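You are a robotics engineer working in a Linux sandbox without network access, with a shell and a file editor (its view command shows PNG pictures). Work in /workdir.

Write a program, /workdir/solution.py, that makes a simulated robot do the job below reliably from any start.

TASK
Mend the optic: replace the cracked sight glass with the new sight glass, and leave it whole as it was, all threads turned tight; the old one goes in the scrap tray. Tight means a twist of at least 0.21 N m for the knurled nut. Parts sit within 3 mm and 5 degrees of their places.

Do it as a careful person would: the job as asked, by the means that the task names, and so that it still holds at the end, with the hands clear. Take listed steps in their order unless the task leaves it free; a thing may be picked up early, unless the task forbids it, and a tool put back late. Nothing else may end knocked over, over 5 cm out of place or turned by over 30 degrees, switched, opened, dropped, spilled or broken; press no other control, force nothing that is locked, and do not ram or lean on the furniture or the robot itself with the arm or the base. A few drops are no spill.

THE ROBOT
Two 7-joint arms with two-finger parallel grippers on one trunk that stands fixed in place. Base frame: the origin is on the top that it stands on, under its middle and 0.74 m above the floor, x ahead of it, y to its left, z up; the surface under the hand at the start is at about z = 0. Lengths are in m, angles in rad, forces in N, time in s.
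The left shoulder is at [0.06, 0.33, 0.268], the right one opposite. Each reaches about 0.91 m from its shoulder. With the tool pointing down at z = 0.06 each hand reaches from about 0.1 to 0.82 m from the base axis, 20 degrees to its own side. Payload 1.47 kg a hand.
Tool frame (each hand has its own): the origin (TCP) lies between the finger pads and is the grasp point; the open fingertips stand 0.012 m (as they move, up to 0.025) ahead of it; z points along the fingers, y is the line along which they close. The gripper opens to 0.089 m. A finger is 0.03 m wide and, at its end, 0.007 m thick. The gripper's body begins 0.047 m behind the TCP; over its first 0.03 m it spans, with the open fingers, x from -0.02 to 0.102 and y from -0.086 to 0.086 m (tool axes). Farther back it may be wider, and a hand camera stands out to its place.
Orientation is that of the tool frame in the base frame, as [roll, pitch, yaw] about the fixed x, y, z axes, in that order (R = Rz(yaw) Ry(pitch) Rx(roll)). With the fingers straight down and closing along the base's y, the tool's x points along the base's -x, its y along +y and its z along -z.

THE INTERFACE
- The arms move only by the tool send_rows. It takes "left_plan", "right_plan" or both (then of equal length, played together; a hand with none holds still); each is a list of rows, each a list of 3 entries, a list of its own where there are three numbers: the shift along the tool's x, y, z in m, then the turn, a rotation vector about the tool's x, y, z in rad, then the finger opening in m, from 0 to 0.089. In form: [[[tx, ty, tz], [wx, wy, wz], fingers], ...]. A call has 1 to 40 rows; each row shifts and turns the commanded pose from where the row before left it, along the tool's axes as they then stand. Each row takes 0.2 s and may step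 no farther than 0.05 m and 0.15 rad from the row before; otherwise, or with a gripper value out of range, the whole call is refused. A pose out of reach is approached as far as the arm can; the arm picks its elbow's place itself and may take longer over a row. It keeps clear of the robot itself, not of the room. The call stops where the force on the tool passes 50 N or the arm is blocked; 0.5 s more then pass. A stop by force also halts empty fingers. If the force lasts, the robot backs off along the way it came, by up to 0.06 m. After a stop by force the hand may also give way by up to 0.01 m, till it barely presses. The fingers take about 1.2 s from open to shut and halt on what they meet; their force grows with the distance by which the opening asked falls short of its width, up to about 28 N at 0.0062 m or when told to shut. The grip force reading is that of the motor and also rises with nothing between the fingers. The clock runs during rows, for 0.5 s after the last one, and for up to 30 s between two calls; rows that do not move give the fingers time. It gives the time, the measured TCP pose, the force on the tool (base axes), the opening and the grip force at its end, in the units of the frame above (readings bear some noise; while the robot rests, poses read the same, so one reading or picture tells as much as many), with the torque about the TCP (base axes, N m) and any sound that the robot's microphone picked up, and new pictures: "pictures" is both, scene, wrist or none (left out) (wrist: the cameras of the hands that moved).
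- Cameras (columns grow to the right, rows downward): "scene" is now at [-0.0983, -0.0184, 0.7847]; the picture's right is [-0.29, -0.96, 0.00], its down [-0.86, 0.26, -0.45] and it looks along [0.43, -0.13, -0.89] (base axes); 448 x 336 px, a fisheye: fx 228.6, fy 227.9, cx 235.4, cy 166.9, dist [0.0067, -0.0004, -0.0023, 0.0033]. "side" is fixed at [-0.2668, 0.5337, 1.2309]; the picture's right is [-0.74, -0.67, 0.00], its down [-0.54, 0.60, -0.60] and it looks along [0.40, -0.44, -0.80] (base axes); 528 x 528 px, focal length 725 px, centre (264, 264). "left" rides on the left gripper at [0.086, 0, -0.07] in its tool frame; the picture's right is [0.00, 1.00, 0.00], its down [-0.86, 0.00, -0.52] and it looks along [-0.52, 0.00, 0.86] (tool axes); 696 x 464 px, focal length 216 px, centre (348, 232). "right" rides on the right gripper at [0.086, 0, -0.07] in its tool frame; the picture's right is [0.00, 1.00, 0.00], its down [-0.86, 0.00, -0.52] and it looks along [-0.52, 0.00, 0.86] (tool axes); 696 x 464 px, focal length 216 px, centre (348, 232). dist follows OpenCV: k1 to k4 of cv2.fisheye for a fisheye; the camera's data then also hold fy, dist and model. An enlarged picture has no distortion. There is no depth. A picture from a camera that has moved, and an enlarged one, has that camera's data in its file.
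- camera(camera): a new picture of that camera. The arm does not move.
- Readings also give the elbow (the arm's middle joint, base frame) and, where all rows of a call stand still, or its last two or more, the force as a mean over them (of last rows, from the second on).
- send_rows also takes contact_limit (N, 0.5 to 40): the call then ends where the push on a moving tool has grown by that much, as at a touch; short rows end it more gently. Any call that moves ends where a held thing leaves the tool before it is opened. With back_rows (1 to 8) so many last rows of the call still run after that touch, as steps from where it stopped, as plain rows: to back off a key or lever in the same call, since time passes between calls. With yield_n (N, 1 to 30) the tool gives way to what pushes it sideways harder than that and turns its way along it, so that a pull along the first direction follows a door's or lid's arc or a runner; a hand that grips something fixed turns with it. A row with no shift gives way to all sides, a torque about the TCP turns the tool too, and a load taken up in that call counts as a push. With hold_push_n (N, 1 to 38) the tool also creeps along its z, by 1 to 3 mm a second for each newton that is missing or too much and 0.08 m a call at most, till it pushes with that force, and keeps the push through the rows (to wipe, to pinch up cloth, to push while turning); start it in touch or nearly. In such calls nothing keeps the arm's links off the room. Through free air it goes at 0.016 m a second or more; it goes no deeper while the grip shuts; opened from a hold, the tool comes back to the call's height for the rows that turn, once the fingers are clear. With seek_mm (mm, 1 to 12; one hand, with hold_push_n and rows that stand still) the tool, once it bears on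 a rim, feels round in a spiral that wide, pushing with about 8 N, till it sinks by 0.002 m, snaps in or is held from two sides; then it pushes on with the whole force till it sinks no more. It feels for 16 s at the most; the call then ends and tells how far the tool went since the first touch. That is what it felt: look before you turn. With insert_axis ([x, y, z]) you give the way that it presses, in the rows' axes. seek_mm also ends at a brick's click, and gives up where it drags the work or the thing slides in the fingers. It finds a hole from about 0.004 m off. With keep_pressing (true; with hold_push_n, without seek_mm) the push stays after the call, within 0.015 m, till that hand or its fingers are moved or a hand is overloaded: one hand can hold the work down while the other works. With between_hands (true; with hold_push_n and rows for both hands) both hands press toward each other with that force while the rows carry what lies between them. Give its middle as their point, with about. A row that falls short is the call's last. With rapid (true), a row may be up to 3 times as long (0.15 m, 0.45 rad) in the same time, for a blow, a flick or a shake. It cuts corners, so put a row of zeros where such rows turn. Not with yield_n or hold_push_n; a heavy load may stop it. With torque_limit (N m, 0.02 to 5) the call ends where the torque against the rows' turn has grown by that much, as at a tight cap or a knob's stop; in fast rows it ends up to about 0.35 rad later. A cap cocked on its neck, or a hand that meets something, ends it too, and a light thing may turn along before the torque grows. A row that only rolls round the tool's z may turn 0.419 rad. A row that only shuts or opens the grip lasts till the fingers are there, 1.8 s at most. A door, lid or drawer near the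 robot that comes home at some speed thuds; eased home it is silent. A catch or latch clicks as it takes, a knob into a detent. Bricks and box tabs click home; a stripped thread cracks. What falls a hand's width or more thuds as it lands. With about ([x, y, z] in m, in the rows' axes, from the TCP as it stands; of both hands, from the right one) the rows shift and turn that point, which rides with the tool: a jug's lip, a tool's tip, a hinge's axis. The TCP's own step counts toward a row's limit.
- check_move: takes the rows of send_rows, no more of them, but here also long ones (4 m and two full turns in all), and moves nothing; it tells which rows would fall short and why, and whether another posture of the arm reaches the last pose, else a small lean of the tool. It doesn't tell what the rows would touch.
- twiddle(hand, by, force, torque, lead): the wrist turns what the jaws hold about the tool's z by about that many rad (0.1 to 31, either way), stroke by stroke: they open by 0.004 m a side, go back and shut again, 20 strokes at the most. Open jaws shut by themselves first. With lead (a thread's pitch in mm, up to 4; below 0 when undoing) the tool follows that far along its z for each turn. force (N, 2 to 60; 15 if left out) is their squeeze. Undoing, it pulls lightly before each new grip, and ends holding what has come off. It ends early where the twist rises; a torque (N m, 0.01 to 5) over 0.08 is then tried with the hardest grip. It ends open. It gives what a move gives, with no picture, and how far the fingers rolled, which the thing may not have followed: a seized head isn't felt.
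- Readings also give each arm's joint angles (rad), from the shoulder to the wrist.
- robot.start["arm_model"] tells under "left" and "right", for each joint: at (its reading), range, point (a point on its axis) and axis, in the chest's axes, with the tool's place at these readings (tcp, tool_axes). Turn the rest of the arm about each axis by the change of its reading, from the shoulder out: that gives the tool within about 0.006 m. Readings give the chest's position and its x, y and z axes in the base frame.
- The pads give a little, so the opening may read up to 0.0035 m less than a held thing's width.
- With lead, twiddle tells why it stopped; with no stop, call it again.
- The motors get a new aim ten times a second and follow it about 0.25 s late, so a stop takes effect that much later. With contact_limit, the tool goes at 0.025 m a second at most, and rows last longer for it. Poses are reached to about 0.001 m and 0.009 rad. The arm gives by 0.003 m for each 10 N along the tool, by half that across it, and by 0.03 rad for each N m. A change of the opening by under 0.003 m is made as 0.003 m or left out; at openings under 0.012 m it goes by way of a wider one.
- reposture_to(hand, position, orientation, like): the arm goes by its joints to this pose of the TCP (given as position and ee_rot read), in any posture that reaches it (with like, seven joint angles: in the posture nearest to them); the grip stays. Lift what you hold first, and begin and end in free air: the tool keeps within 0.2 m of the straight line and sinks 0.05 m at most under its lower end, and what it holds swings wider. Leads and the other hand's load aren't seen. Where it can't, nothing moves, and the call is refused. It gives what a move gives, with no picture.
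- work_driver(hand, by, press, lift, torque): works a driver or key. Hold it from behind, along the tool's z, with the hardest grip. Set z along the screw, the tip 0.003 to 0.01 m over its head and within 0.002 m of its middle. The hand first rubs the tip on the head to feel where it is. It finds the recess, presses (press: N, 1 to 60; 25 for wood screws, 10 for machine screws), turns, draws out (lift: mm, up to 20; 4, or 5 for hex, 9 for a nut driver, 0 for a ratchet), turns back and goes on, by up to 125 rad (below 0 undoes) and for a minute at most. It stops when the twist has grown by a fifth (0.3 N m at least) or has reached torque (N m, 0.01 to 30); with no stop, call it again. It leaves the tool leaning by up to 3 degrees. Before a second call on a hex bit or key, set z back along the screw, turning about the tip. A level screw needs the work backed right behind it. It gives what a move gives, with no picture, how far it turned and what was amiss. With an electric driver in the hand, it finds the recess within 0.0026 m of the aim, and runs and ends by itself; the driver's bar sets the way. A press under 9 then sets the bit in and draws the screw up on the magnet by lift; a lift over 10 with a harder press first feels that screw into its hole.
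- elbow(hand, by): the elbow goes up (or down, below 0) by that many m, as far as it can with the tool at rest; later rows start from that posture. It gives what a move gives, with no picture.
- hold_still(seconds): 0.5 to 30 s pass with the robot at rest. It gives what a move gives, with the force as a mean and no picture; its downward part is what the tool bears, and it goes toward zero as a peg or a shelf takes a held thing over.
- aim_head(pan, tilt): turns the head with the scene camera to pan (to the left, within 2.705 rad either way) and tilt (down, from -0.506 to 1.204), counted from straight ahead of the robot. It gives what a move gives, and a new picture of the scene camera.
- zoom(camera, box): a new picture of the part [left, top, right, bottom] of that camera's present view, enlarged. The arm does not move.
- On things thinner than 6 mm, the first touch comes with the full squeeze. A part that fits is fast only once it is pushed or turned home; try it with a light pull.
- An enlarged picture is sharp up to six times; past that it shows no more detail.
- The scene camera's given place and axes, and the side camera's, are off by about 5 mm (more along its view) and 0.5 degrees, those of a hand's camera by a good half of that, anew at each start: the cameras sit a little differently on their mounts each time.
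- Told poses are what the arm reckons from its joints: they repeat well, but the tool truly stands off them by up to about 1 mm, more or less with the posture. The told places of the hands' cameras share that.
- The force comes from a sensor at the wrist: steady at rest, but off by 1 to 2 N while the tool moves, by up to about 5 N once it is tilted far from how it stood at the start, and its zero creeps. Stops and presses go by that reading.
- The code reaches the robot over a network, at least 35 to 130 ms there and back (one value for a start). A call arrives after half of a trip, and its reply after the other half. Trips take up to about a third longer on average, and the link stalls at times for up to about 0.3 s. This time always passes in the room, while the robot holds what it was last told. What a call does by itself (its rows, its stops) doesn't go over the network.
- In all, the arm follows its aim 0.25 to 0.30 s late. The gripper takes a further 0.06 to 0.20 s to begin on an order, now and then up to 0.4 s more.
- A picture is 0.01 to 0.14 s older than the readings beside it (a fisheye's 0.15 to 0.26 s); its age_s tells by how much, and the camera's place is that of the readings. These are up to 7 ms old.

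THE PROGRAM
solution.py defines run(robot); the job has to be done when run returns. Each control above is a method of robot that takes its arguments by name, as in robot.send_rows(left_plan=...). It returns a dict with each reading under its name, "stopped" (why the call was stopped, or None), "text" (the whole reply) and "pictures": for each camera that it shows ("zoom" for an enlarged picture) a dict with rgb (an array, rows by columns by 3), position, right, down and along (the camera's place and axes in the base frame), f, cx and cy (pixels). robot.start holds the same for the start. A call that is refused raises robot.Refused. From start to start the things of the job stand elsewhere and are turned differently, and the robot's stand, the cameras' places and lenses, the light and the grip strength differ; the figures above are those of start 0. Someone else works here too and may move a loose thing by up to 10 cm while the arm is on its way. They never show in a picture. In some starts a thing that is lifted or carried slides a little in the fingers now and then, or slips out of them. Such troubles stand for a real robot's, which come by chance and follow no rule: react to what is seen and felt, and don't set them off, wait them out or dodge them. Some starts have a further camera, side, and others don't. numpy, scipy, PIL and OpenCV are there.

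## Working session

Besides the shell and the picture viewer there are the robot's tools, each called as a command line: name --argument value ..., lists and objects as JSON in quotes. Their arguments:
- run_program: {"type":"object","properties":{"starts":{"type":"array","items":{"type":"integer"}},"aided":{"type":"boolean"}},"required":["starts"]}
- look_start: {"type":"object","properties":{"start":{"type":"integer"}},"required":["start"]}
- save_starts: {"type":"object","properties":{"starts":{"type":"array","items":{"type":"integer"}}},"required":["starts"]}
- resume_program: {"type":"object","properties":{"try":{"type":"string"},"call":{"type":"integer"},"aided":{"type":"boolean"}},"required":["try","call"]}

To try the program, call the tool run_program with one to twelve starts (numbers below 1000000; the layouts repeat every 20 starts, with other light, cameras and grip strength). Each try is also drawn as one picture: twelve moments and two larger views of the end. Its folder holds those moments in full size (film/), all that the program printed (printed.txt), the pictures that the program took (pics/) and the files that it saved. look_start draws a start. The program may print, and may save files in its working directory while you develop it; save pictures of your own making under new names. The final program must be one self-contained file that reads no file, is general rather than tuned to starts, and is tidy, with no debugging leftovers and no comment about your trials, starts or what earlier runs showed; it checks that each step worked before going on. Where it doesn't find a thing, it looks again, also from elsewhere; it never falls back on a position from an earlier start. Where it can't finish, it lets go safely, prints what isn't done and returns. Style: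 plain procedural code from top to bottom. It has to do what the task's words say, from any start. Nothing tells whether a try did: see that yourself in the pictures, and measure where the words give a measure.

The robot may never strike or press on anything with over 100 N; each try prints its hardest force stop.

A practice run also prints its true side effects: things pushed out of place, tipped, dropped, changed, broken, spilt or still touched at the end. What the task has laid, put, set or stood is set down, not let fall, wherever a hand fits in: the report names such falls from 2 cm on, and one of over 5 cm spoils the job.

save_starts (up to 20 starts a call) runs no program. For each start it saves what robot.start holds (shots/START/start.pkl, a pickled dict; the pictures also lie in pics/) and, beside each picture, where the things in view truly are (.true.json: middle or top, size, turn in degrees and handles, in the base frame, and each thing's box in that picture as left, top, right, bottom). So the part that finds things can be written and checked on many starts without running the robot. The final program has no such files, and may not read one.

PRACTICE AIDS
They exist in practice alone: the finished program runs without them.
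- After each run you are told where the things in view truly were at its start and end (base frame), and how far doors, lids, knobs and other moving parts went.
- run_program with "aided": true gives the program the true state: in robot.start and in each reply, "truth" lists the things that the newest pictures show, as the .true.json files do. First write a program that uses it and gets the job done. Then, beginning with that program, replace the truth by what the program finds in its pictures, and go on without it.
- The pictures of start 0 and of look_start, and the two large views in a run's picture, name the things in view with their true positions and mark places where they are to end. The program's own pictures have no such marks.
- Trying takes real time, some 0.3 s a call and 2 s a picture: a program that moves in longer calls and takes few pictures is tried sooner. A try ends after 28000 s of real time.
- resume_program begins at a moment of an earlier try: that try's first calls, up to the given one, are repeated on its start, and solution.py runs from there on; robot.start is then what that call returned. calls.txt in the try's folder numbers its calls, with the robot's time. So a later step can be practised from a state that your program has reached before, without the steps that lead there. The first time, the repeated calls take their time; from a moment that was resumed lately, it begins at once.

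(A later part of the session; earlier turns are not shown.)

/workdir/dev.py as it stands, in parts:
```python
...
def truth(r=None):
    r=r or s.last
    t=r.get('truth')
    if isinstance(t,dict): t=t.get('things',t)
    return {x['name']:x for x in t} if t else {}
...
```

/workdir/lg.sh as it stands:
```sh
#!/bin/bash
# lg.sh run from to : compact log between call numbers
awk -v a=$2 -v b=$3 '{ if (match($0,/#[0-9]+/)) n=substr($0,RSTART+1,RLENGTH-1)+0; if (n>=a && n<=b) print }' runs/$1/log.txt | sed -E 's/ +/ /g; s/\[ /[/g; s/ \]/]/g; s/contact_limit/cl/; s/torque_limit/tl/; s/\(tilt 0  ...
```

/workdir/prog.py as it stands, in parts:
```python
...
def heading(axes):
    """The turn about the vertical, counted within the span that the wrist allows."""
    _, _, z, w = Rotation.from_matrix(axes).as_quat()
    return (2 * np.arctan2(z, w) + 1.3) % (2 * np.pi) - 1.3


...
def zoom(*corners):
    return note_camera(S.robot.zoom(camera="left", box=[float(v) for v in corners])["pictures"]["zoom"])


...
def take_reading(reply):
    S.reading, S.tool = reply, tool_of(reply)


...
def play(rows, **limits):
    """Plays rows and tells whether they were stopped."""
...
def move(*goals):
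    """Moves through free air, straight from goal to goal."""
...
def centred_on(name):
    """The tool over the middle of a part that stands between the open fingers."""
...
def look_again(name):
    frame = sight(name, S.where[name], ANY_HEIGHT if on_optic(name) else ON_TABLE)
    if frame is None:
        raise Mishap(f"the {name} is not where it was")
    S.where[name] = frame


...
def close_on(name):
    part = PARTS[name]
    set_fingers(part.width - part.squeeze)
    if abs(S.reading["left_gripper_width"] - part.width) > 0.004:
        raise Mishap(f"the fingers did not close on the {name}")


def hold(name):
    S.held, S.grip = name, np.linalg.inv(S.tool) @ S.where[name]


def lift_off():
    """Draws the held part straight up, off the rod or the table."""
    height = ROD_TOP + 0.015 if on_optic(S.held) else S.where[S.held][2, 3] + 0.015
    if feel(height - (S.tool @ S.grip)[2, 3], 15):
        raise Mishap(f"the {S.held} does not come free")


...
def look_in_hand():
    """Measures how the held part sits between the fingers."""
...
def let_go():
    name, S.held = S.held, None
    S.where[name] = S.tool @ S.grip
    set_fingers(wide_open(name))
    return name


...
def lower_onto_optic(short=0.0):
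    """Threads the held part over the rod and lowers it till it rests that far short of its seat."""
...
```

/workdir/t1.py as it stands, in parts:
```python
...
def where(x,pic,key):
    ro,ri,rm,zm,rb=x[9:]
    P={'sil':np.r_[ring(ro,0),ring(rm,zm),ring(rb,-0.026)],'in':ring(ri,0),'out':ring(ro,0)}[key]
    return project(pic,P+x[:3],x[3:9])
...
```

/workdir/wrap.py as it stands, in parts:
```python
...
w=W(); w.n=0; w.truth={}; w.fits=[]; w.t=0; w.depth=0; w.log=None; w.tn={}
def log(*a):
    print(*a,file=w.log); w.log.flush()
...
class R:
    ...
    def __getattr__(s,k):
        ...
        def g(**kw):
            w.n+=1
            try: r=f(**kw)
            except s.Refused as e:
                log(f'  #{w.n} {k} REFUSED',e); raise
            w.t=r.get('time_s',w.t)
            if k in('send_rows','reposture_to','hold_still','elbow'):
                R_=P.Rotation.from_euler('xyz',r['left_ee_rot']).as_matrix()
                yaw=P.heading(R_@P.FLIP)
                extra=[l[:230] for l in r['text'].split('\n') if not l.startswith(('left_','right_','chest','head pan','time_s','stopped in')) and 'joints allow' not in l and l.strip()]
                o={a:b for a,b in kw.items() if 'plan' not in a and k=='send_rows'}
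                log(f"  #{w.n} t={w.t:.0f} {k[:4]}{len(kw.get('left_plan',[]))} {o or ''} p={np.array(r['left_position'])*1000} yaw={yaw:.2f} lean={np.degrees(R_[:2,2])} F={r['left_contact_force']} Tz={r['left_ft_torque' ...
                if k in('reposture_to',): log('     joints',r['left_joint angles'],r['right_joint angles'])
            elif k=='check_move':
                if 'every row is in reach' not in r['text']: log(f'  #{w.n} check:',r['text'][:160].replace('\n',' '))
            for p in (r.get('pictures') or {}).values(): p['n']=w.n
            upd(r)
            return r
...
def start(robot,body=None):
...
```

```bash
cd /workdir; sed -n '378,410p' runs/017_start71/log.txt | sed -E 's/ +/ /g' | cut -c1-200; echo; sed -n '268,330p' runs/017_start65/log.txt | sed -E 's/ +/ /g' | cut -c1-170 | awk '!/check/ || (c++%5==0)'; echo; sed -n '340,356p' runs/017_start72/log.txt | sed -E 's/ +/ /g' | cut -c1-170
```

```text
>>>> grasp_for head
>>>>> best_of 0.062 
 = best_of at=[ 270.8 300. 26.5] yaw=0.0 lean=[ 0. 0.]
 = grasp_for at=[ 270.8 300. 26.5] yaw=0.0 lean=[ 0. 0.]
 #250 t=344 send6 p=[ 270.7 300.9 212.1] yaw=0.00 lean=[-0.1 -0.1] F=[-0.5, -0.3, -0.2] Tz=0.0 w=61.5 g=0.1 e=183 
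 #251 t=345 elbo0 p=[ 270.6 300.4 211.8] yaw=-0.00 lean=[-0.2 0.1] F=[0.3, 0.2, 0.0] Tz=0.0 w=61.5 g=0.0 e=32 ['left hand out of reach, approached as far as the arm can: row 1']
 #252 t=347 send5 p=[ 271.7 299.1 76.8] yaw=0.01 lean=[ 0.1 0.1] F=[-0.1, 0.1, -0.2] Tz=0.01 w=61.5 g=0.0 e=44 
 TRUTH moved optic head [0.271, 0.3, 0.009] -> [0.216, 0.347, 0.009] yaw -90.0 -86.0 tilt 0
 fit#253 head at=[ 266.6 292.3 0. ] yaw=0.2 lean=[-0.1 -0.1] d=[-4.2 -7.8 0. ] sup=[ 0 0 0] err=[ 50.6 -54.8 -0. ] (tilt 0 yaw -86.0) 
!!! MISHAP in reach_for the head is not where it was
>> withdraw head
 #254 t=348 send1 p=[ 271.7 299.1 76.8] yaw=0.01 lean=[ 0.1 0.1] F=[-0.1, 0.1, -0.1] Tz=0.01 w=61.5 g=0.2 e=44 
 #255 t=355 send34 {'contact_limit': 15} p=[ 271.1 299. 209.4] yaw=0.01 lean=[ 0.1 0.1] F=[-0.3, -0.3, 0.0] Tz=0.01 w=61.5 g=0.0 e=61 
>> find head
 #256 t=356 send2 p=[ 270.8 299.9 220.2] yaw=0.01 lean=[ 0.2 0.1] F=[0.1, 0.1, 0.1] Tz=0.0 w=61.5 g=0.1 e=63 
 #257 t=358 send6 p=[ 204.5 170.3 220. ] yaw=-0.00 lean=[ 0.1 -0.1] F=[-0.2, 0.1, 0.1] Tz=0.0 w=61.5 g=0.0 e=-55 
 #258 t=359 send2 p=[ 204.6 170.3 220. ] yaw=-0.01 lean=[ 0.1 -0.2] F=[-0.4, 0.2, 0.1] Tz=0.0 w=61.5 g=0.1 e=-55 
 fit#259 head at=[ 210.1 170.3 122.2] yaw=-0.4 lean=[ 0. 0.] d=[ 4.8 -0.1 -4.8] sup=[ 0 0 78] err=[ -5.9 -176.7 122.2] (tilt 0 yaw -86.0) 
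>>> search head
 #260 t=361 send7 p=[ 205.6 170.1 400. ] yaw=0.00 lean=[ 0.1 -0.2] F=[-0.7, 0.1, 0.1] Tz=0.0 w=61.5 g=0.1 e=-52 
 #261 t=363 send4 p=[ 269.7 99.7 399.7] yaw=-0.00 lean=[-0.3 0.1] F=[-0.4, 0.1, 0.2] Tz=0.0 w=61.5 g=0.1 e=-36 
 #262 t=364 send2 p=[ 269.7 99.7 399.7] yaw=-0.00 lean=[ 0.2 0.3] F=[-0.4, 0.1, -0.3] Tz=0.0 w=61.5 g=0.0 e=-36 
 peaks [((0.217, 0.34), 0.58), ((0.064, -0.005), 0.41), ((0.227, 0.363), 0.4)] max 0.58096045
 fit#267 head at=[ 215.4 346.9 0. ] yaw=3.8 lean=[-0.1 -0.1] d=[-1.6 6.9 0. ] sup=[ 86 28 100] err=[-0.6 -0.1 -0. ] (tilt 0 yaw -86.0) 
>> pick head
>>> reach_for head
 #268 t=365 send1 p=[ 269.7 99.7 399.7] yaw=-0.00 lean=[ 0.2 0.3] F=[-0.4, 0.0, -0.2] Tz=0.0 w=61.5 g=0.1 e=-36 
>>>> grasp_for head
>>>>> best_of 0.062 
 #269 check: left hand would fall short: row 7 (row 7: joint 2, 4 at its end (1 is at the shoulder); short by 0.048 m and 0.0 rad; another posture of the arm reaches the las
!!! MISHAP in best_of the hand has no room there
>> withdraw head
 #270 t=366 send1 p=[ 269.7 99.7 399.7] yaw=-0.00 lean=[ 0.2 0.3] F=[-0.4, 0.1, -0.2] Tz=0.0 w=61.5 g=0.0 e=-36 

>>>>> best_of 0.061399999999999996 
 = best_of at=[ 137.3 -173.2 39.8] yaw=121.8 lean=[ 0.1 0.2]
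 = best_goal at=[ 137.3 -173.9 4. ] yaw=-0.0 lean=[-0. -0.]
 = tray_goal at=[ 137.3 -173.9 4. ] yaw=-0.0 lean=[-0. -0.]
>>> set_down 
 #180 t=246 send2 p=[ 137.6 -173.4 200.3] yaw=0.00 lean=[ 0.1 0.2] F=[0.9, 0.5, -0.5] Tz=0.01 w=40.8 g=28.1 e=20 
 #181 t=248 send5 p=[ 136.1 -173.2 80. ] yaw=-0.00 lean=[ 0. 0.2] F=[0.6, 0.5, -0.3] Tz=0.01 w=40.8 g=28.4 e=42 
 fit#182 old glass at=[ 136.3 -173.9 44.2] yaw=0.0 lean=[ 0.1 -0. ] d=[-0. 0.1 -0.1] sup=[ 51 51 79 99] err=[ 0.3 -0.9 0.2] (tilt 0 yaw -90.0) 
 #183 t=249 send2 p=[ 137.3 -173.1 75.3] yaw=-0.00 lean=[ 0. 0.2] F=[0.6, 0.2, -0.2] Tz=0.01 w=40.8 g=27.6 e=42 
 #184 t=251 send8 {'contact_limit': 4} p=[ 137.5 -173.2 45.6] yaw=-0.00 lean=[ 0. 0.2] F=[0.4, 0.0, -0.2] Tz=0.01 w=40.8 g=28.3 e=48 
 #185 t=253 send7 {'contact_limit': 3} p=[ 137.3 -173.5 39.7] yaw=-0.00 lean=[ 0. 0.2] F=[0.7, -0.2, 0.1] Tz=0.02 w=40.8 g=27.5 e=48 STOP stopped in row 7 (left hand): th
>>>> let_go
 #186 t=255 send1 p=[ 137.3 -173.5 39.7] yaw=-0.00 lean=[ 0. 0.2] F=[0.6, 0.0, -0.1] Tz=0.01 w=60.8 g=0.1 e=48 
 #187 t=256 send3 p=[ 137.2 -172.9 90. ] yaw=0.00 lean=[ 0.1 0.2] F=[0.5, 0.4, -0.2] Tz=0.01 w=60.8 g=0.0 e=41 
> transfer new glass put_back
>> pick new glass
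>>> reach_for new glass
 #188 t=257 send1 p=[ 137.2 -172.8 89.7] yaw=-0.00 lean=[ 0. 0.2] F=[0.4, 0.3, -0.3] Tz=0.01 w=60.8 g=0.2 e=41 
>>>> grasp_for new glass
>>>>> best_of 0.061399999999999996 
 #189 check: left hand would fall short: row 4 (row 4: the arm would meet the robot's body; short by 0.015 m and 0.0 rad; another posture of the arm reaches the last pose
 #194 check: left hand would fall short: row 4 (row 4: the arm would meet the robot's body; short by 0.016 m and 0.0 rad; another posture of the arm reaches the last pose
 #199 check: left hand would fall short: row 7 (row 7: joint 4, 7 at its end (1 is at the shoulder); short by 0.023 m and 0.0 rad; another posture of the arm reaches the 
!!! MISHAP in best_of the hand has no room there
>> withdraw new glass
 #200 t=258 send1 p=[ 137.1 -172.8 89.7] yaw=-0.00 lean=[ 0.1 0.2] F=[0.3, 0.3, 0.0] Tz=0.0 w=60.8 g=0.1 e=41 
 #201 t=265 send31 {'contact_limit': 15} p=[ 136.8 -173.7 210.6] yaw=-0.00 lean=[ 0.1 0.2] F=[0.4, 0.5, -0.4] Tz=0.01 w=60.8 g=0.0 e=22 
>> find new glass
 #202 t=266 send2 p=[ 136.8 -173.2 219.6] yaw=-0.00 lean=[ 0.1 0.2] F=[0.5, 0.4, 0.0] Tz=0.0 w=60.8 g=0.0 e=20 
 #203 t=269 send10 p=[ 205.1 118.7 221.1] yaw=-0.00 lean=[ 0.1 0.2] F=[0.6, 0.0, 0.0] Tz=0.01 w=60.8 g=0.2 e=-36 
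 #204 t=270 send2 p=[ 204.8 118.6 219.9] yaw=-0.00 lean=[ 0.2 -0.3] F=[0.6, 0.2, -0.1] Tz=0.02 w=60.8 g=0.0 e=-36 
 fit#205 new glass at=[ 205. 108.6 80. ] yaw=0.0 lean=[ 0. 0.] d=[-0.4 -9.6 -0. ] sup=[ 1 1 29 18] err=[111. -39.4 80. ] (tilt 0 yaw 41.0) 
>>> search new glass
 #206 t=272 send7 p=[ 205.2 119.2 400. ] yaw=-0.00 lean=[ 0.3 -0.3] F=[0.2, 0.2, -0.5] Tz=0.0 w=60.8 g=0.1 e=-29 
 #207 t=273 send3 p=[ 270.3 99.3 398.7] yaw=-0.00 lean=[-0.3 0.1] F=[0.3, 0.5, 0.3] Tz=0.01 w=60.8 g=0.0 e=-7 
 #208 t=274 send2 p=[ 269.7 100.5 401. ] yaw=-0.00 lean=[-0.3 0.1] F=[0.8, 0.2, -0.2] Tz=0.01 w=60.8 g=0.1 e=-7 
 peaks [((0.094, 0.147), 1.11), ((0.307, 0.522), 0.38), ((0.251, 0.164), 0.35)] max 1.108707
 fit#213 new glass at=[ 94.2 147.1 0. ] yaw=0.0 lean=[ 0. 0.] d=[ 0.2 0.1 0. ] sup=[ 7 0 86 100] err=[ 0.2 -0.9 0. ] (tilt 0 yaw 41.0) 
>> pick new glass
>>> reach_for new glass
 #214 t=276 send1 p=[ 269.6 100.4 400.9] yaw=-0.00 lean=[ 0.2 0.2] F=[0.7, 0.1, -0.1] Tz=0.0 w=60.8 g=0.0 e=-7 
>>>> grasp_for new glass
>>>>> best_of 0.061399999999999996 
 = best_of at=[ 94.2 147.1 36. ] yaw=0.0 lean=[ 0. 0.]
 = grasp_for at=[ 94.2 147.1 36. ] yaw=0.0 lean=[ 0. 0.]
 #216 t=278 send7 p=[ 94.1 146.3 401.4] yaw=-0.00 lean=[-0.1 0. ] F=[0.8, 0.6, 0.0] Tz=0.02 w=60.8 g=0.1 e=-117 
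 #217 t=280 elbo0 p=[ 94.5 146.2 401.5] yaw=-0.00 lean=[-0.2 -0.1] F=[0.4, 0.4, 0.0] Tz=0.02 w=60.8 g=0.1 e=-76 ['left hand out of reach, approached as far as the arm can
 #218 t=284 send11 p=[ 94.2 147.6 86.3] yaw=0.00 lean=[-0.3 0. ] F=[0.3, 0.6, 0.4] Tz=0.01 w=60.8 g=0.1 e=224 
 #219 t=285 elbo0 p=[ 94.4 147.1 86.1] yaw=0.00 lean=[-0.1 -0.1] F=[0.2, 0.5, 0.2] Tz=0.01 w=60.8 g=0.0 e=97 ['left hand out of reach, approached as far as the arm can: r
 fit#220 new glass at=[ 94.2 146.5 0. ] yaw=0.0 lean=[ 0. 0.] d=[-0. -0.5 0. ] sup=[ 92 58 96 97] err=[ 0.2 -1.5 0. ] (tilt 0 yaw 41.0) 
 #221 t=286 send2 p=[ 94.4 147.2 86. ] yaw=0.00 lean=[ 0.3 -0. ] F=[0.4, 0.1, 0.1] Tz=0.01 w=60.8 g=0.1 e=97 
 #222 t=290 send13 {'contact_limit': 5} p=[ 94. 147.4 36.5] yaw=0.00 lean=[ 0.2 0.1] F=[0.2, 0.0, -0.3] Tz=0.01 w=60.8 g=0.1 e=220 
 fit#223 new glass at=[ 94.5 146.7 0. ] yaw=0.0 lean=[ 0. 0.] d=[ 0.3 0.1 0. ] sup=[ 83 49 96 96] err=[ 0.5 -1.3 0. ] (tilt 0 yaw 41.0) 
 #224 t=291 send2 p=[ 94.2 146.3 36. ] yaw=0.00 lean=[ 0.2 -0. ] F=[0.5, 0.2, -0.2] Tz=0.01 w=60.8 g=0.0 e=221 
>>> close_on new glass

>>> reach_for seal
 #226 t=293 send1 p=[ 254.8 170.2 212.3] yaw=0.01 lean=[ 0.1 0.1] F=[-0.6, -0.2, -0.1] Tz=-0.01 w=68.3 g=0.1 e=30 
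>>>> grasp_for seal
>>>>> best_of 0.069 
 = best_of at=[ 210.5 39.5 25.5] yaw=0.0 lean=[ 0. 0.]
 = grasp_for at=[ 210.5 39.5 25.5] yaw=0.0 lean=[ 0. 0.]
 #228 t=294 send5 p=[ 210.2 39.4 212. ] yaw=-0.00 lean=[-0. -0.] F=[-0.1, 0.2, -0.3] Tz=-0.01 w=68.3 g=0.0 e=-15 
 #229 t=296 send5 p=[ 209.9 40.3 75.3] yaw=-0.00 lean=[-0.1 0.2] F=[-0.2, -0.1, -0.4] Tz=0.0 w=68.3 g=0.0 e=-7 
 TRUTH moved top seal [0.21, 0.04, 0.007] -> [0.2, 0.039, 0.007] yaw -90.0 -90.0 tilt 0
 TRUTH moved top seal [0.2, 0.039, 0.007] -> [0.187, 0.039, 0.007] yaw -90.0 -93.0 tilt 0
 fit#230 seal at=[199.5 39.2 -0. ] yaw=-0.5 lean=[-0.3 0.1] d=[-11. -0.3 0. ] sup=[ 100 71 100] err=[12.4 0.3 -0. ] (tilt 0 yaw -93.0) 
 #231 t=297 send2 p=[ 200. 39.4 75.3] yaw=0.00 lean=[-0.1 0.1] F=[-0.3, -0.2, -0.3] Tz=0.0 w=68.3 g=0.0 e=-8 
 TRUTH moved top seal [0.187, 0.039, 0.007] -> [0.111, 0.038, 0.007] yaw -93.0 -92.0 tilt 0
 #232 t=300 send13 {'contact_limit': 5} p=[ 200.5 38.3 26.1] yaw=0.00 lean=[-0.1 0.1] F=[-0.4, -0.1, -0.1] Tz=0.0 w=68.3 g=0.1 e=-1 
 fit#233 seal at=[200.8 46.5 -0. ] yaw=-0.5 lean=[-0.3 0.1] d=[ 1.4 7.2 0. ] sup=[ 0 12 0] err=[89.8 8.5 -0. ] (tilt 0 yaw -92.0) 
!!! MISHAP in reach_for the seal is not where it was
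>> withdraw seal
```

```bash
cd /workdir
sed -i "s/'hold_still','elbow')/'hold_still','elbow','twiddle')/; s/if 'plan' not in a and k=='send_rows'/if 'plan' not in a and k in('send_rows','twiddle')/" wrap.py
cat > solution.py <<'E'
import sys,pickle; sys.path.insert(0,'/workdir')
import importlib, wrap; importlib.reload(wrap)
from wrap import P,log,np
def body(robot):
    S=P.S
    vars(S).update(pickle.load(open('/workdir/runs/017_start69/state.pkl','rb')))
    S.robot=robot; S.held=None; S.opening=0.05; S.where['nut']=S.home['nut']
    P.take_reading(robot.start)
    for i in range(3):
        r=robot.twiddle(hand='left',by=-16,force=30,lead=-1); P.take_reading(r); log(r['text'][-500:])
        P.look_again('nut')
        if r['left_gripper_width']<0.032: break
    S.opening=0.018
    P.hold('nut'); P.lift_off(); P.look_in_hand()
    P.lower_onto_optic(0.006); P.let_go()
    for i in range(4):
        r=robot.twiddle(hand='left',by=16,force=30,lead=1,torque=0.3); P.take_reading(r); log(r['text'][-500:])
        P.look_again('nut')
        if r['stopped'] or S.where['nut'][2,3]<S.home['nut'][2,3]+0.0005: break
    P.close_on('nut')
    for i in range(14):
        P.play([[[0,0,0],[0,0,-0.03],S.opening]])
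def run(robot): wrap.start(robot,body)
E
```

```text
(no output)
```

resume_program --try "017_start69" --call 40 --aided true

```text
start 69: the program ran to its end; ended at 120 s after 1 calls; force stops 0; side effects: none; picture: runs/018_start69/film.png
truly, at the start (base frame, m): new sight glass middle [0.152, -0.01, 0.019], turned 59.0 degrees; top seal middle [0.205, 0.17, 0.116], turned -90.0 degrees; optic head middle [0.205, 0.17, 0.132], turned -90.0 degrees; knurled nut middle [0.205, 0.17, 0.16], turned -90.0 degrees; cork middle [0.205, 0.17, 0.168], turned -90.0 degrees; cracked sight glass middle [0.205, 0.17, 0.095], turned -90.0 degrees; optic scrap top [0.29, -0.007, 0.004], turned -9.0 degrees; leaflet middle [0.421, 0.298, 0.133], turned -83.0 degrees; scrap tray middle [0.29, -0.007, 0.015], turned -9.0 degrees
truly, at the end (base frame, m): new sight glass middle [0.152, -0.01, 0.019], turned 59.0 degrees; top seal middle [0.205, 0.17, 0.116], turned -90.0 degrees; optic head middle [0.205, 0.17, 0.132], turned -89.0 degrees; knurled nut middle [0.205, 0.17, 0.162], turned -4.0 degrees; cork middle [0.205, 0.17, 0.17], turned -4.0 degrees; cracked sight glass middle [0.205, 0.17, 0.095], turned -90.0 degrees; optic scrap top [0.29, -0.007, 0.004], turned -9.0 degrees; scrap tray middle [0.29, -0.007, 0.015], turned -9.0 degrees; leaflet middle [0.421, 0.298, 0.133], turned -83.0 degrees
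EXC KeyError('left')
calls 1 t 120.3
```

```bash
cd /workdir; cat >> wrap.py <<'E'
def restore(robot,run):
    S=P.S
    vars(S).update(pickle.load(open(f'/workdir/runs/{run}/state.pkl','rb')))
    S.robot=robot; P.take_reading(robot.start)
    d=pickle.load(open('/workdir/shots/0/start.pkl','rb'))
    robot.start=dict(robot.start,arm_model=d['arm_model'],pictures=robot.camera(camera='left')['pictures'])
    return S
E
python3 - <<'E'
s=open('/workdir/solution.py').read()
s=s.replace("""    S=P.S
    vars(S).update(pickle.load(open('/workdir/runs/017_start69/state.pkl','rb')))
    S.robot=robot; S.held""","""    S=wrap.restore(robot,'017_start69'); S.held""")
open('/workdir/solution.py','w').write(s)
E
```

```text
(no output)
```

resume_program --try "017_start69" --call 40 --aided true

```text
start 69: the program ran to its end; ended at 275 s after 37 calls; force stops 0; side effects: optic nut is still touched; picture: runs/019_start69/film.png
truly, at the start (base frame, m): new sight glass middle [0.152, -0.01, 0.019], turned 59.0 degrees; top seal middle [0.205, 0.17, 0.116], turned -90.0 degrees; optic head middle [0.205, 0.17, 0.132], turned -90.0 degrees; knurled nut middle [0.205, 0.17, 0.16], turned -90.0 degrees; cork middle [0.205, 0.17, 0.168], turned -90.0 degrees; cracked sight glass middle [0.205, 0.17, 0.095], turned -90.0 degrees; optic scrap top [0.29, -0.007, 0.004], turned -9.0 degrees; leaflet middle [0.421, 0.298, 0.133], turned -83.0 degrees; scrap tray middle [0.29, -0.007, 0.015], turned -9.0 degrees
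truly, at the end (base frame, m): new sight glass middle [0.152, -0.01, 0.019], turned 59.0 degrees; top seal middle [0.205, 0.17, 0.116], turned -90.0 degrees; optic head middle [0.205, 0.17, 0.132], turned -89.0 degrees; knurled nut middle [0.205, 0.17, 0.166], turned 77.0 degrees; cork middle [0.205, 0.17, 0.174], turned 77.0 degrees; cracked sight glass middle [0.205, 0.17, 0.095], turned -90.0 degrees; optic scrap top [0.29, -0.007, 0.004], turned -9.0 degrees; scrap tray middle [0.29, -0.007, 0.015], turned -9.0 degrees; leaflet middle [0.421, 0.298, 0.133], turned -83.0 degrees
calls 37 t 275.2
```

```bash
cd /workdir; ./lg.sh 019_start69 0 200 330 | grep -v "^left_\|^right_\|^chest\|^head pan\|^>" | cut -c1-330
```

```text
 #2 t=121 twid0 {'hand': 'left', 'by': -16, 'force': 30, 'lead': -1} p=[204.4 168.7 171.4] yaw=4.91 F=[-0.4, -0.1, 0.0] Tz=0.0 w=45.2 e=-207 ['fingers rolled: -14.329', 'strokes: 6']
206, 0.4504]
fingers rolled: -14.329
strokes: 6
 fit#3 nut at=[204.8 168.2 143.4] yaw=0.0 d=[0.1 -1.7 3.3] sup=[99 76 82] err=[-0.2 -1.8 0.4]  
 #4 t=184 twid0 {'hand': 'left', 'by': -16, 'force': 30, 'lead': -1} p=[204.3 168.9 175.9] yaw=-1.19 lean=[0.2 -1.] F=[0.1, -0.5, -0.3] Tz=0.0 w=44.5 e=-210 ['fingers rolled: -12.741', 'strokes: 5']
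.6206, 0.4504]
fingers rolled: -12.741
strokes: 5
 fit#5 nut at=[204.6 168.6 145.4] yaw=0.0 d=[-0.2 0.4 2.1] sup=[99 83 75] err=[-0.4 -1.4 0.4]  
 #6 t=244 twid0 {'hand': 'left', 'by': -16, 'force': 30, 'lead': -1} p=[204. 170. 184.7] yaw=-1.19 lean=[0.5 -1.1] F=[0.1, -0.1, -0.5] Tz=0.0 w=28.9 g=28.3 e=-210 STOP it has come off its thread and is still held ['fingers rolled: -12.566', 'strokes: 5', 'stopped: it has come off its thread and is still held']
 TRUTH moved knurled nut [0.205, 0.17, 0.164] -> [0.205, 0.171, 0.171] yaw 7.0 7.0 tilt 1
fingers rolled: -12.566
strokes: 5
stopped: it has come off its thread and is still held
 fit#7 nut at=[204.4 170. 152.5] yaw=0.0 d=[-0.1 1.3 7.1] sup=[83 94 76] err=[-0.6 -1. 0.5] (tilt 1 yaw 7.0) 
 #8 t=246 send4 {'cl': 15} p=[203.8 170. 199.2] yaw=-1.19 lean=[0.5 -1.1] F=[0.0, 0.0, -0.7] Tz=-0.01 w=28.9 g=27.7 e=-211 
 fit#9 nut at=[204.5 169.3 166.5] yaw=-0.0 d=[0.3 -0.7 -0.2] sup=[89 99 89] err=[-0.6 -1.5 0.5] (tilt 1 yaw 7.0) 
 = best_of at=[203.7 169. 178.5] yaw=17.9 lean=[0.4 0.1]
 = best_goal at=[204.6 169.9 146.1] yaw=68.0 lean=[-0. 0.]
 #11 t=248 elbo0 p=[203.7 169.7 199.1] yaw=-1.18 lean=[0.5 -1.1] F=[0.1, -0.1, -1.1] Tz=0.0 w=28.9 g=28.0 e=-37 ['left hand out of reach, approached as far as the arm can: row 1']
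 #12 t=250 send10 p=[203.7 168.5 199.] yaw=-0.00 F=[-0.1, -0.1, -0.5] Tz=0.0 w=28.9 g=28.0 e=-284 
 #13 t=251 elbo0 p=[203.5 168.5 199.1] yaw=-0.00 F=[-0.1, -0.2, -0.5] Tz=0.0 w=28.9 g=28.3 e=-285 ['left hand out of reach, approached as far as the arm can: row 1']
 #14 t=252 send2 p=[204.4 169.7 199.9] yaw=0.01 F=[0.0, -0.4, -0.9] Tz=0.01 w=28.9 g=28.0 e=-287 
 #15 t=254 elbo0 p=[204.3 169.6 199.8] yaw=0.00 F=[0.1, -0.3, -0.9] Tz=0.0 w=28.9 g=28.0 e=-285 ['left hand out of reach, approached as far as the arm can: row 1']
 fit#16 nut at=[205.7 170.6 166.9] yaw=68.3 d=[0.5 -0. -0.3] sup=[92 97 94] err=[0.6 -1.5 -0.1] (tilt 1 yaw 76.0) 
 #17 t=255 send2 p=[203.3 169.2 188.6] yaw=-0.01 F=[0.4, -0.1, -0.6] Tz=0.0 w=28.9 g=28.6 e=-288 
 fit#18 nut at=[204.7 170.4 156.1] yaw=67.8 d=[-0. 0. 0.2] sup=[82 99 92] err=[0.6 -0.6 0.1]  
 #19 t=257 send7 {'cl': 5} p=[204.2 167.9 179.9] yaw=-0.01 F=[0.3, -0.5, 0.5] Tz=0.0 w=28.9 g=27.7 e=-292 STOP stopped in row 6 (left hand): the force on the tool changed by as much as was asked; the commanded pose now lies on the row's line, as far along as the tool got 
 #20 t=258 send1 p=[202.6 168.6 179.9] yaw=-0.01 F=[0.0, -0.1, 0.1] Tz=0.0 w=50.5 e=-293 
 #21 t=261 twid0 {'hand': 'left', 'by': 16, 'force': 30, 'lead': 1, 'torque': 0.3} p=[202.9 168.1 179.9] yaw=-0.01 F=[0.2, -0.3, 0.3] Tz=-0.02 w=28.9 g=27.8 e=-293 STOP the wrist has no room to roll ['fingers rolled: 0.0', 'strokes: 0', 'stopped: the wrist has no room to roll']
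8, -0.002, -0.208]
fingers rolled: 0.0
strokes: 0
stopped: the wrist has no room to roll
 fit#22 nut at=[205.8 169.2 147.1] yaw=67.7 d=[0.3 0.3 -0.3] sup=[86 100 94] err=[0.7 -0.9 0.1]  
 #23 t=262 send1 p=[202.9 168.1 179.9] yaw=-0.01 F=[-0.3, -0.3, 0.1] Tz=-0.03 w=28.9 g=27.8 e=-293 
 #24 t=263 send1 p=[203. 168.1 179.9] yaw=0.02 F=[-0.3, -0.4, 0.0] Tz=-0.04 w=28.9 g=27.5 e=-292 
 #25 t=264 send1 p=[202.9 168.1 179.9] yaw=0.05 F=[-0.3, 0.0, -0.1] Tz=-0.32 w=28.9 g=28.1 e=-292 
 #26 t=265 send1 p=[202.8 168. 179.9] yaw=0.07 F=[-0.5, 0.5, 0.1] Tz=-0.4 w=29.3 g=28.1 e=-295 
 #27 t=266 send1 p=[203.1 168. 179.9] yaw=0.10 F=[-0.4, 0.6, 0.0] Tz=-0.48 w=29.3 g=28.2 e=-296 
 #28 t=267 send1 p=[203. 167.9 179.9] yaw=0.13 F=[-0.3, 0.3, -0.1] Tz=-0.41 w=29.6 g=27.8 e=-296 
 #29 t=268 send1 p=[202.8 167.9 179.9] yaw=0.16 F=[-0.4, 0.2, -0.2] Tz=-0.37 w=29.6 g=27.8 e=-296 
 #30 t=269 send1 p=[203.1 167.9 179.9] yaw=0.19 F=[0.3, -0.4, 0.1] Tz=-0.36 w=29.6 g=27.7 e=-294 
 #31 t=270 send1 p=[202.9 167.9 179.8] yaw=0.22 F=[0.0, 0.4, 0.1] Tz=-0.3 w=30.0 g=27.7 e=-291 
 #32 t=271 send1 p=[202.9 167.9 179.8] yaw=0.22 F=[-0.1, 0.0, 0.1] Tz=-0.27 w=30.0 g=28.4 e=-292 
 #33 t=272 send1 p=[202.9 167.9 179.8] yaw=0.22 F=[-0.3, -0.1, 0.0] Tz=-0.26 w=30.0 g=28.0 e=-292 
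 #34 t=272 send1 p=[202.9 167.9 179.8] yaw=0.22 F=[-0.3, -0.2, 0.2] Tz=-0.28 w=30.0 g=27.9 e=-292 
 #35 t=273 send1 p=[202.9 167.9 179.8] yaw=0.22 F=[-0.2, -0.2, 0.0] Tz=-0.31 w=30.0 g=28.3 e=-292 
 #36 t=274 send1 p=[202.9 167.9 179.8] yaw=0.22 F=[-0.2, 0.2, 0.1] Tz=-0.26 w=30.0 g=27.7 e=-292 
 #37 t=275 send1 p=[202.9 167.9 179.8] yaw=0.22 F=[-0.3, 0.0, 0.1] Tz=-0.25 w=30.0 g=27.9 e=-291 
END 37 275.2 cpu 0.722984405
```

```bash
cd /workdir
for s in 62 67 70 72 73 74 76 78 79; do grep "torque_limit.*STOP" runs/017_start$s/log.txt | sed -E 's/ +/ /g; s/p=\[[^]]*\]//; s/lean=\[[^]]*\]//; s/STOP stopped in//; s/\(left.*//' | tr '\n' '|'; echo; done; tail -12 runs/017_start70/log.txt | cut -c1-150; tail -3 runs/017_start70/calls.txt
cat > solution.py <<'E'
import sys,pickle; sys.path.insert(0,'/workdir')
import importlib, wrap; importlib.reload(wrap)
from wrap import P,log,np
def body(robot):
    S=wrap.restore(robot,'017_start70'); S.opening=0.05
    P.move(P.centred_on('nut')); P.close_on('nut')
    out=[]
    for way,n in ((-1,22),(1,40),(-1,24)):
        for i in range(n):
            P.play([[[0,0,0],[0,0,way*0.025],S.opening]])
            out.append(f"{P.heading(S.tool[:3,:3]@P.FLIP):.3f}:{S.reading['left_ft_torque'][2]}:{S.reading['left_gripper_width']*1000:.1f}")
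        pic=robot.zoom(camera='left',box=[300,250,400,320])
        out.append('\nnut yaw '+str(wrap.w.truth['knurled nut']['yaw'])+'\n')
    log('CURVE',' '.join(out))
def run(robot): wrap.start(robot,body)
E
```

```text
 #347 t=528 send22 {'torque_limit': 0.1}  yaw=1.64  F=[-1.0, 0.7, 0.5] Tz=-0.11 w=30.0 g=27.7 e=-23  row 16 | #348 t=531 send34 {'torque_limit': 0.22000000000000003}  yaw=1.46  F=[-0.5, -0.2, 0.0] Tz=-0.16 w=29.2 g=28.0 e=-12  row 8 |
 #366 t=529 send21 {'torque_limit': 0.1}  yaw=4.23  F=[0.9, -0.2, -0.1] Tz=-0.11 w=29.0 g=28.0 e=-271  row 3 | #367 t=530 send34 {'torque_limit': 0.22000000000000003}  yaw=4.18  F=[-0.4, 0.8, 0.4] Tz=-0.19 w=29.0 g=27.6 e=-269  row 3 |
 #356 t=511 send23 {'torque_limit': 0.1}  yaw=2.73  F=[0.9, 0.0, 0.1] Tz=-0.14 w=29.1 g=27.7 e=-117  row 11 | #357 t=514 send34 {'torque_limit': 0.19}  yaw=2.57  F=[0.3, 0.1, 0.5] Tz=-0.14 w=29.1 g=27.8 e=-108  row 6 |
 #381 t=537 send24 {'torque_limit': 0.1}  yaw=4.03  F=[-1.7, 1.9, 1.8] Tz=-0.07 w=29.7 g=27.7 e=-143  row 4 | #382 t=544 send34 {'torque_limit': 0.26}  yaw=3.61  F=[-0.6, 1.1, 0.5] Tz=-0.22 w=28.7 g=28.3 e=-120  row 15 |
 #347 t=500 send26 {'torque_limit': 0.1}  yaw=2.40  F=[-0.1, -0.5, 0.6] Tz=-0.06 w=29.2 g=27.6 e=-38  row 13 | #348 t=506 send34 {'torque_limit': 0.27}  yaw=2.14  F=[0.9, -0.1, 0.6] Tz=-0.12 w=29.2 g=27.6 e=-32  row 10 |
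 #359 t=539 send20 {'torque_limit': 0.1}  yaw=2.84  F=[-0.1, 0.3, -0.4] Tz=-0.02 w=30.0 g=27.9 e=-153  row 10 | #360 t=545 send34 {'torque_limit': 0.31}  yaw=2.48  F=[-0.4, 0.7, -0.3] Tz=-0.22 w=30.0 g=27.8 e=-130  row 14 |
 #361 t=507 send23 {'torque_limit': 0.1}  yaw=2.73  F=[0.8, 0.7, 0.5] Tz=-0.09 w=29.1 g=27.8 e=-87  row 11 | #362 t=513 send34 {'torque_limit': 0.24000000000000002}  yaw=2.45  F=[-0.4, 0.7, 1.1] Tz=-0.19 w=29.1 g=27.9 e=-75  row 11 |
 #359 t=509 send23 {'torque_limit': 0.1}  yaw=3.10  F=[-0.8, 0.3, 1.0] Tz=-0.13 w=28.9 g=27.8 e=-165  row 9 | #360 t=511 send34 {'torque_limit': 0.2}  yaw=2.99  F=[-0.5, -0.6, 0.8] Tz=-0.19 w=28.9 g=27.6 e=-158  row 5 |
 #349 t=481 send26 {'torque_limit': 0.1}  yaw=2.04  F=[0.0, 1.1, 0.6] Tz=-0.13 w=29.2 g=27.7 e=-52  row 15 | #350 t=483 send34 {'torque_limit': 0.2}  yaw=1.92  F=[0.0, 0.8, 0.1] Tz=-0.11 w=29.2 g=27.8 e=-49  row 5 |
    fit#353 nut at=[ 255.2  169.   140.8] yaw=91.1 lean=[-0.2 -0. ] d=[ 0.2  0.1 -0.1] sup=[ 93  67  78] err=[ 0.1 -1.  -0.2] (tilt 0 yaw -22.0) 
  #354 t=506 send2  p=[ 254.6  169.2  168.6] yaw=4.70 lean=[-0.1  0. ] F=[0.2, -0.2, 0.0] Tz=-0.02 w=41.9 g=0.1 e=-223  
>>>> close_on nut
  #355 t=508 send1  p=[ 254.5  169.2  168.6] yaw=4.70 lean=[-0.1  0. ] F=[0.0, -0.1, 0.2] Tz=-0.03 w=29.6 g=27.7 e=-223  
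  #356 t=511 send23 {'torque_limit': 0.1} p=[ 254.4  169.8  168.4] yaw=2.73 lean=[-0.1 -0.1] F=[0.9, 0.0, 0.1] Tz=-0.14 w=29.1 g=27.7 e=-117 STOP stop
  #357 t=514 send34 {'torque_limit': 0.19} p=[ 254.3  169.9  168.1] yaw=2.57 lean=[-0.1 -0. ] F=[0.3, 0.1, 0.5] Tz=-0.14 w=29.1 g=27.8 e=-108 STOP sto
  #358 t=515 send1  p=[ 254.3  169.9  168.1] yaw=2.58 lean=[-0.1 -0. ] F=[0.2, 0.1, 0.0] Tz=-0.01 w=50.4 g=0.1 e=-109  
>>> check_seat nut
    fit#359 nut at=[ 254.7  169.4  140.8] yaw=91.1 lean=[-0.2 -0. ] d=[-0.5  0.4  0.3] sup=[ 100   97   97] err=[-0.4 -0.6 -0.2] (tilt 0 yaw -139.0) 
  #360 t=517 send3  p=[ 254.   170.   211.8] yaw=2.58 lean=[-0.  -0.1] F=[0.2, 0.0, 0.0] Tz=-0.02 w=50.4 g=0.1 e=-113  
  #361 t=518 send5  p=[ 254.7  170.3  331.7] yaw=2.58 lean=[-0.1 -0. ] F=[0.2, 0.1, 0.0] Tz=-0.04 w=50.4 g=0.1 e=-109  
END 361 518.3 cpu 11.809793709000001
359 515.4 s zoom
360 516.7 s send_rows
361 518.3 s send_rows
```

resume_program --try "017_start70" --call 359 --aided true

```text
start 70: the program ran to its end; ended at 588 s after 92 calls; force stops 0; side effects: optic nut is still touched; picture: runs/020_start70/film.png
truly, at the start (base frame, m): new sight glass middle [0.238, 0.007, 0.019], turned 140.0 degrees; top seal middle [0.255, 0.17, 0.116], turned -90.0 degrees; optic head middle [0.255, 0.17, 0.132], turned -90.0 degrees; knurled nut middle [0.255, 0.17, 0.16], turned -90.0 degrees; cork middle [0.255, 0.17, 0.168], turned -90.0 degrees; cracked sight glass middle [0.255, 0.17, 0.095], turned -90.0 degrees; optic scrap top [0.242, -0.161, 0.004], turned -104.0 degrees; leaflet middle [0.503, 0.161, 0.133], turned -93.0 degrees
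truly, at the end (base frame, m): new sight glass middle [0.255, 0.169, 0.095], turned 139.0 degrees; top seal middle [0.255, 0.17, 0.116], turned -89.0 degrees; optic head middle [0.255, 0.17, 0.132], turned -91.0 degrees; knurled nut middle [0.255, 0.17, 0.16], turned -131.0 degrees; cork middle [0.255, 0.17, 0.168], turned -131.0 degrees; cracked sight glass middle [0.243, -0.162, 0.023], turned -90.0 degrees; optic scrap top [0.242, -0.161, 0.004], turned -104.0 degrees; leaflet middle [0.503, 0.161, 0.133], turned -93.0 degrees; scrap tray middle [0.242, -0.161, 0.015], turned -104.0 degrees
calls 92 t 587.8
```

```bash
cd /workdir; sed -n '/CURVE/,$p' runs/020_start70/log.txt; grep -i "sound\|crack\|heard" runs/020_start70/log.txt | head -3
```

```text
CURVE 2.599:-0.19:29.1 2.626:-0.06:29.1 2.648:-0.17:29.1 2.671:-0.16:29.1 2.695:-0.13:29.1 2.723:-0.07:29.1 2.747:-0.06:29.1 2.772:-0.07:29.1 2.798:-0.08:29.1 2.824:-0.1:29.1 2.852:-0.09:29.1 2.877:-0.09:29.1 2.903:-0.07:29.1 2.926:-0.08:29.1 2.952:-0.09:29.1 2.976:-0.06:29.1 3.000:-0.06:29.1 3.027:-0.07:29.1 3.053:-0.05:29.1 3.072:-0.08:29.1 3.098:-0.06:29.1 3.125:-0.05:29.1 
nut yaw -107.0
 3.104:0.03:29.1 3.076:0.03:29.1 3.058:0.02:29.1 3.032:0.03:29.1 3.003:0.04:29.1 2.978:0.03:29.1 2.952:0.03:29.1 2.927:0.02:29.1 2.909:0.02:29.1 2.878:0.04:29.1 2.854:0.04:29.1 2.830:0.04:29.1 2.803:0.03:29.1 2.779:0.08:29.1 2.753:0.08:29.1 2.727:0.11:29.1 2.704:0.11:29.1 2.678:0.11:29.1 2.655:0.06:29.1 2.630:0.12:29.1 2.608:0.14:29.1 2.585:0.12:29.1 2.559:0.17:29.1 2.537:0.14:29.1 2.508:0.19:29.1 2.487:0.18:28.8 2.459:0.18:28.8 2.439:0.22:28.8 2.409:0.23:28.8 2.388:0.3:28.8 2.365:0.28:28.8 2.339:0.31:29.1 2.311:0.32:29.1 2.287:0.35:29.1 2.262:0.33:29.1 2.240:0.41:29.1 2.215:0.37:29.1 2.191:0.39:29.1 2.167:0.39:29.6 2.140:0.31:29.6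 
nut yaw -156.0
 2.150:-0.15:29.6 2.177:-0.09:29.6 2.201:-0.07:29.1 2.226:-0.19:29.1 2.247:-0.26:28.8 2.269:-0.3:28.8 2.289:-0.36:29.1 2.318:-0.32:29.1 2.346:-0.39:29.1 2.367:-0.36:29.1 2.397:-0.24:29.1 2.421:-0.17:29.1 2.444:-0.06:29.1 2.468:-0.25:29.1 2.500:-0.2:29.1 2.522:-0.1:29.1 2.545:-0.2:29.1 2.571:-0.18:29.1 2.597:-0.14:29.1 2.622:-0.16:29.1 2.648:-0.12:29.1 2.671:-0.11:29.1 2.700:-0.12:29.1 2.725:-0.13:29.1 
nut yaw -131.0

END 92 587.8 cpu 0.3758663870000001
```

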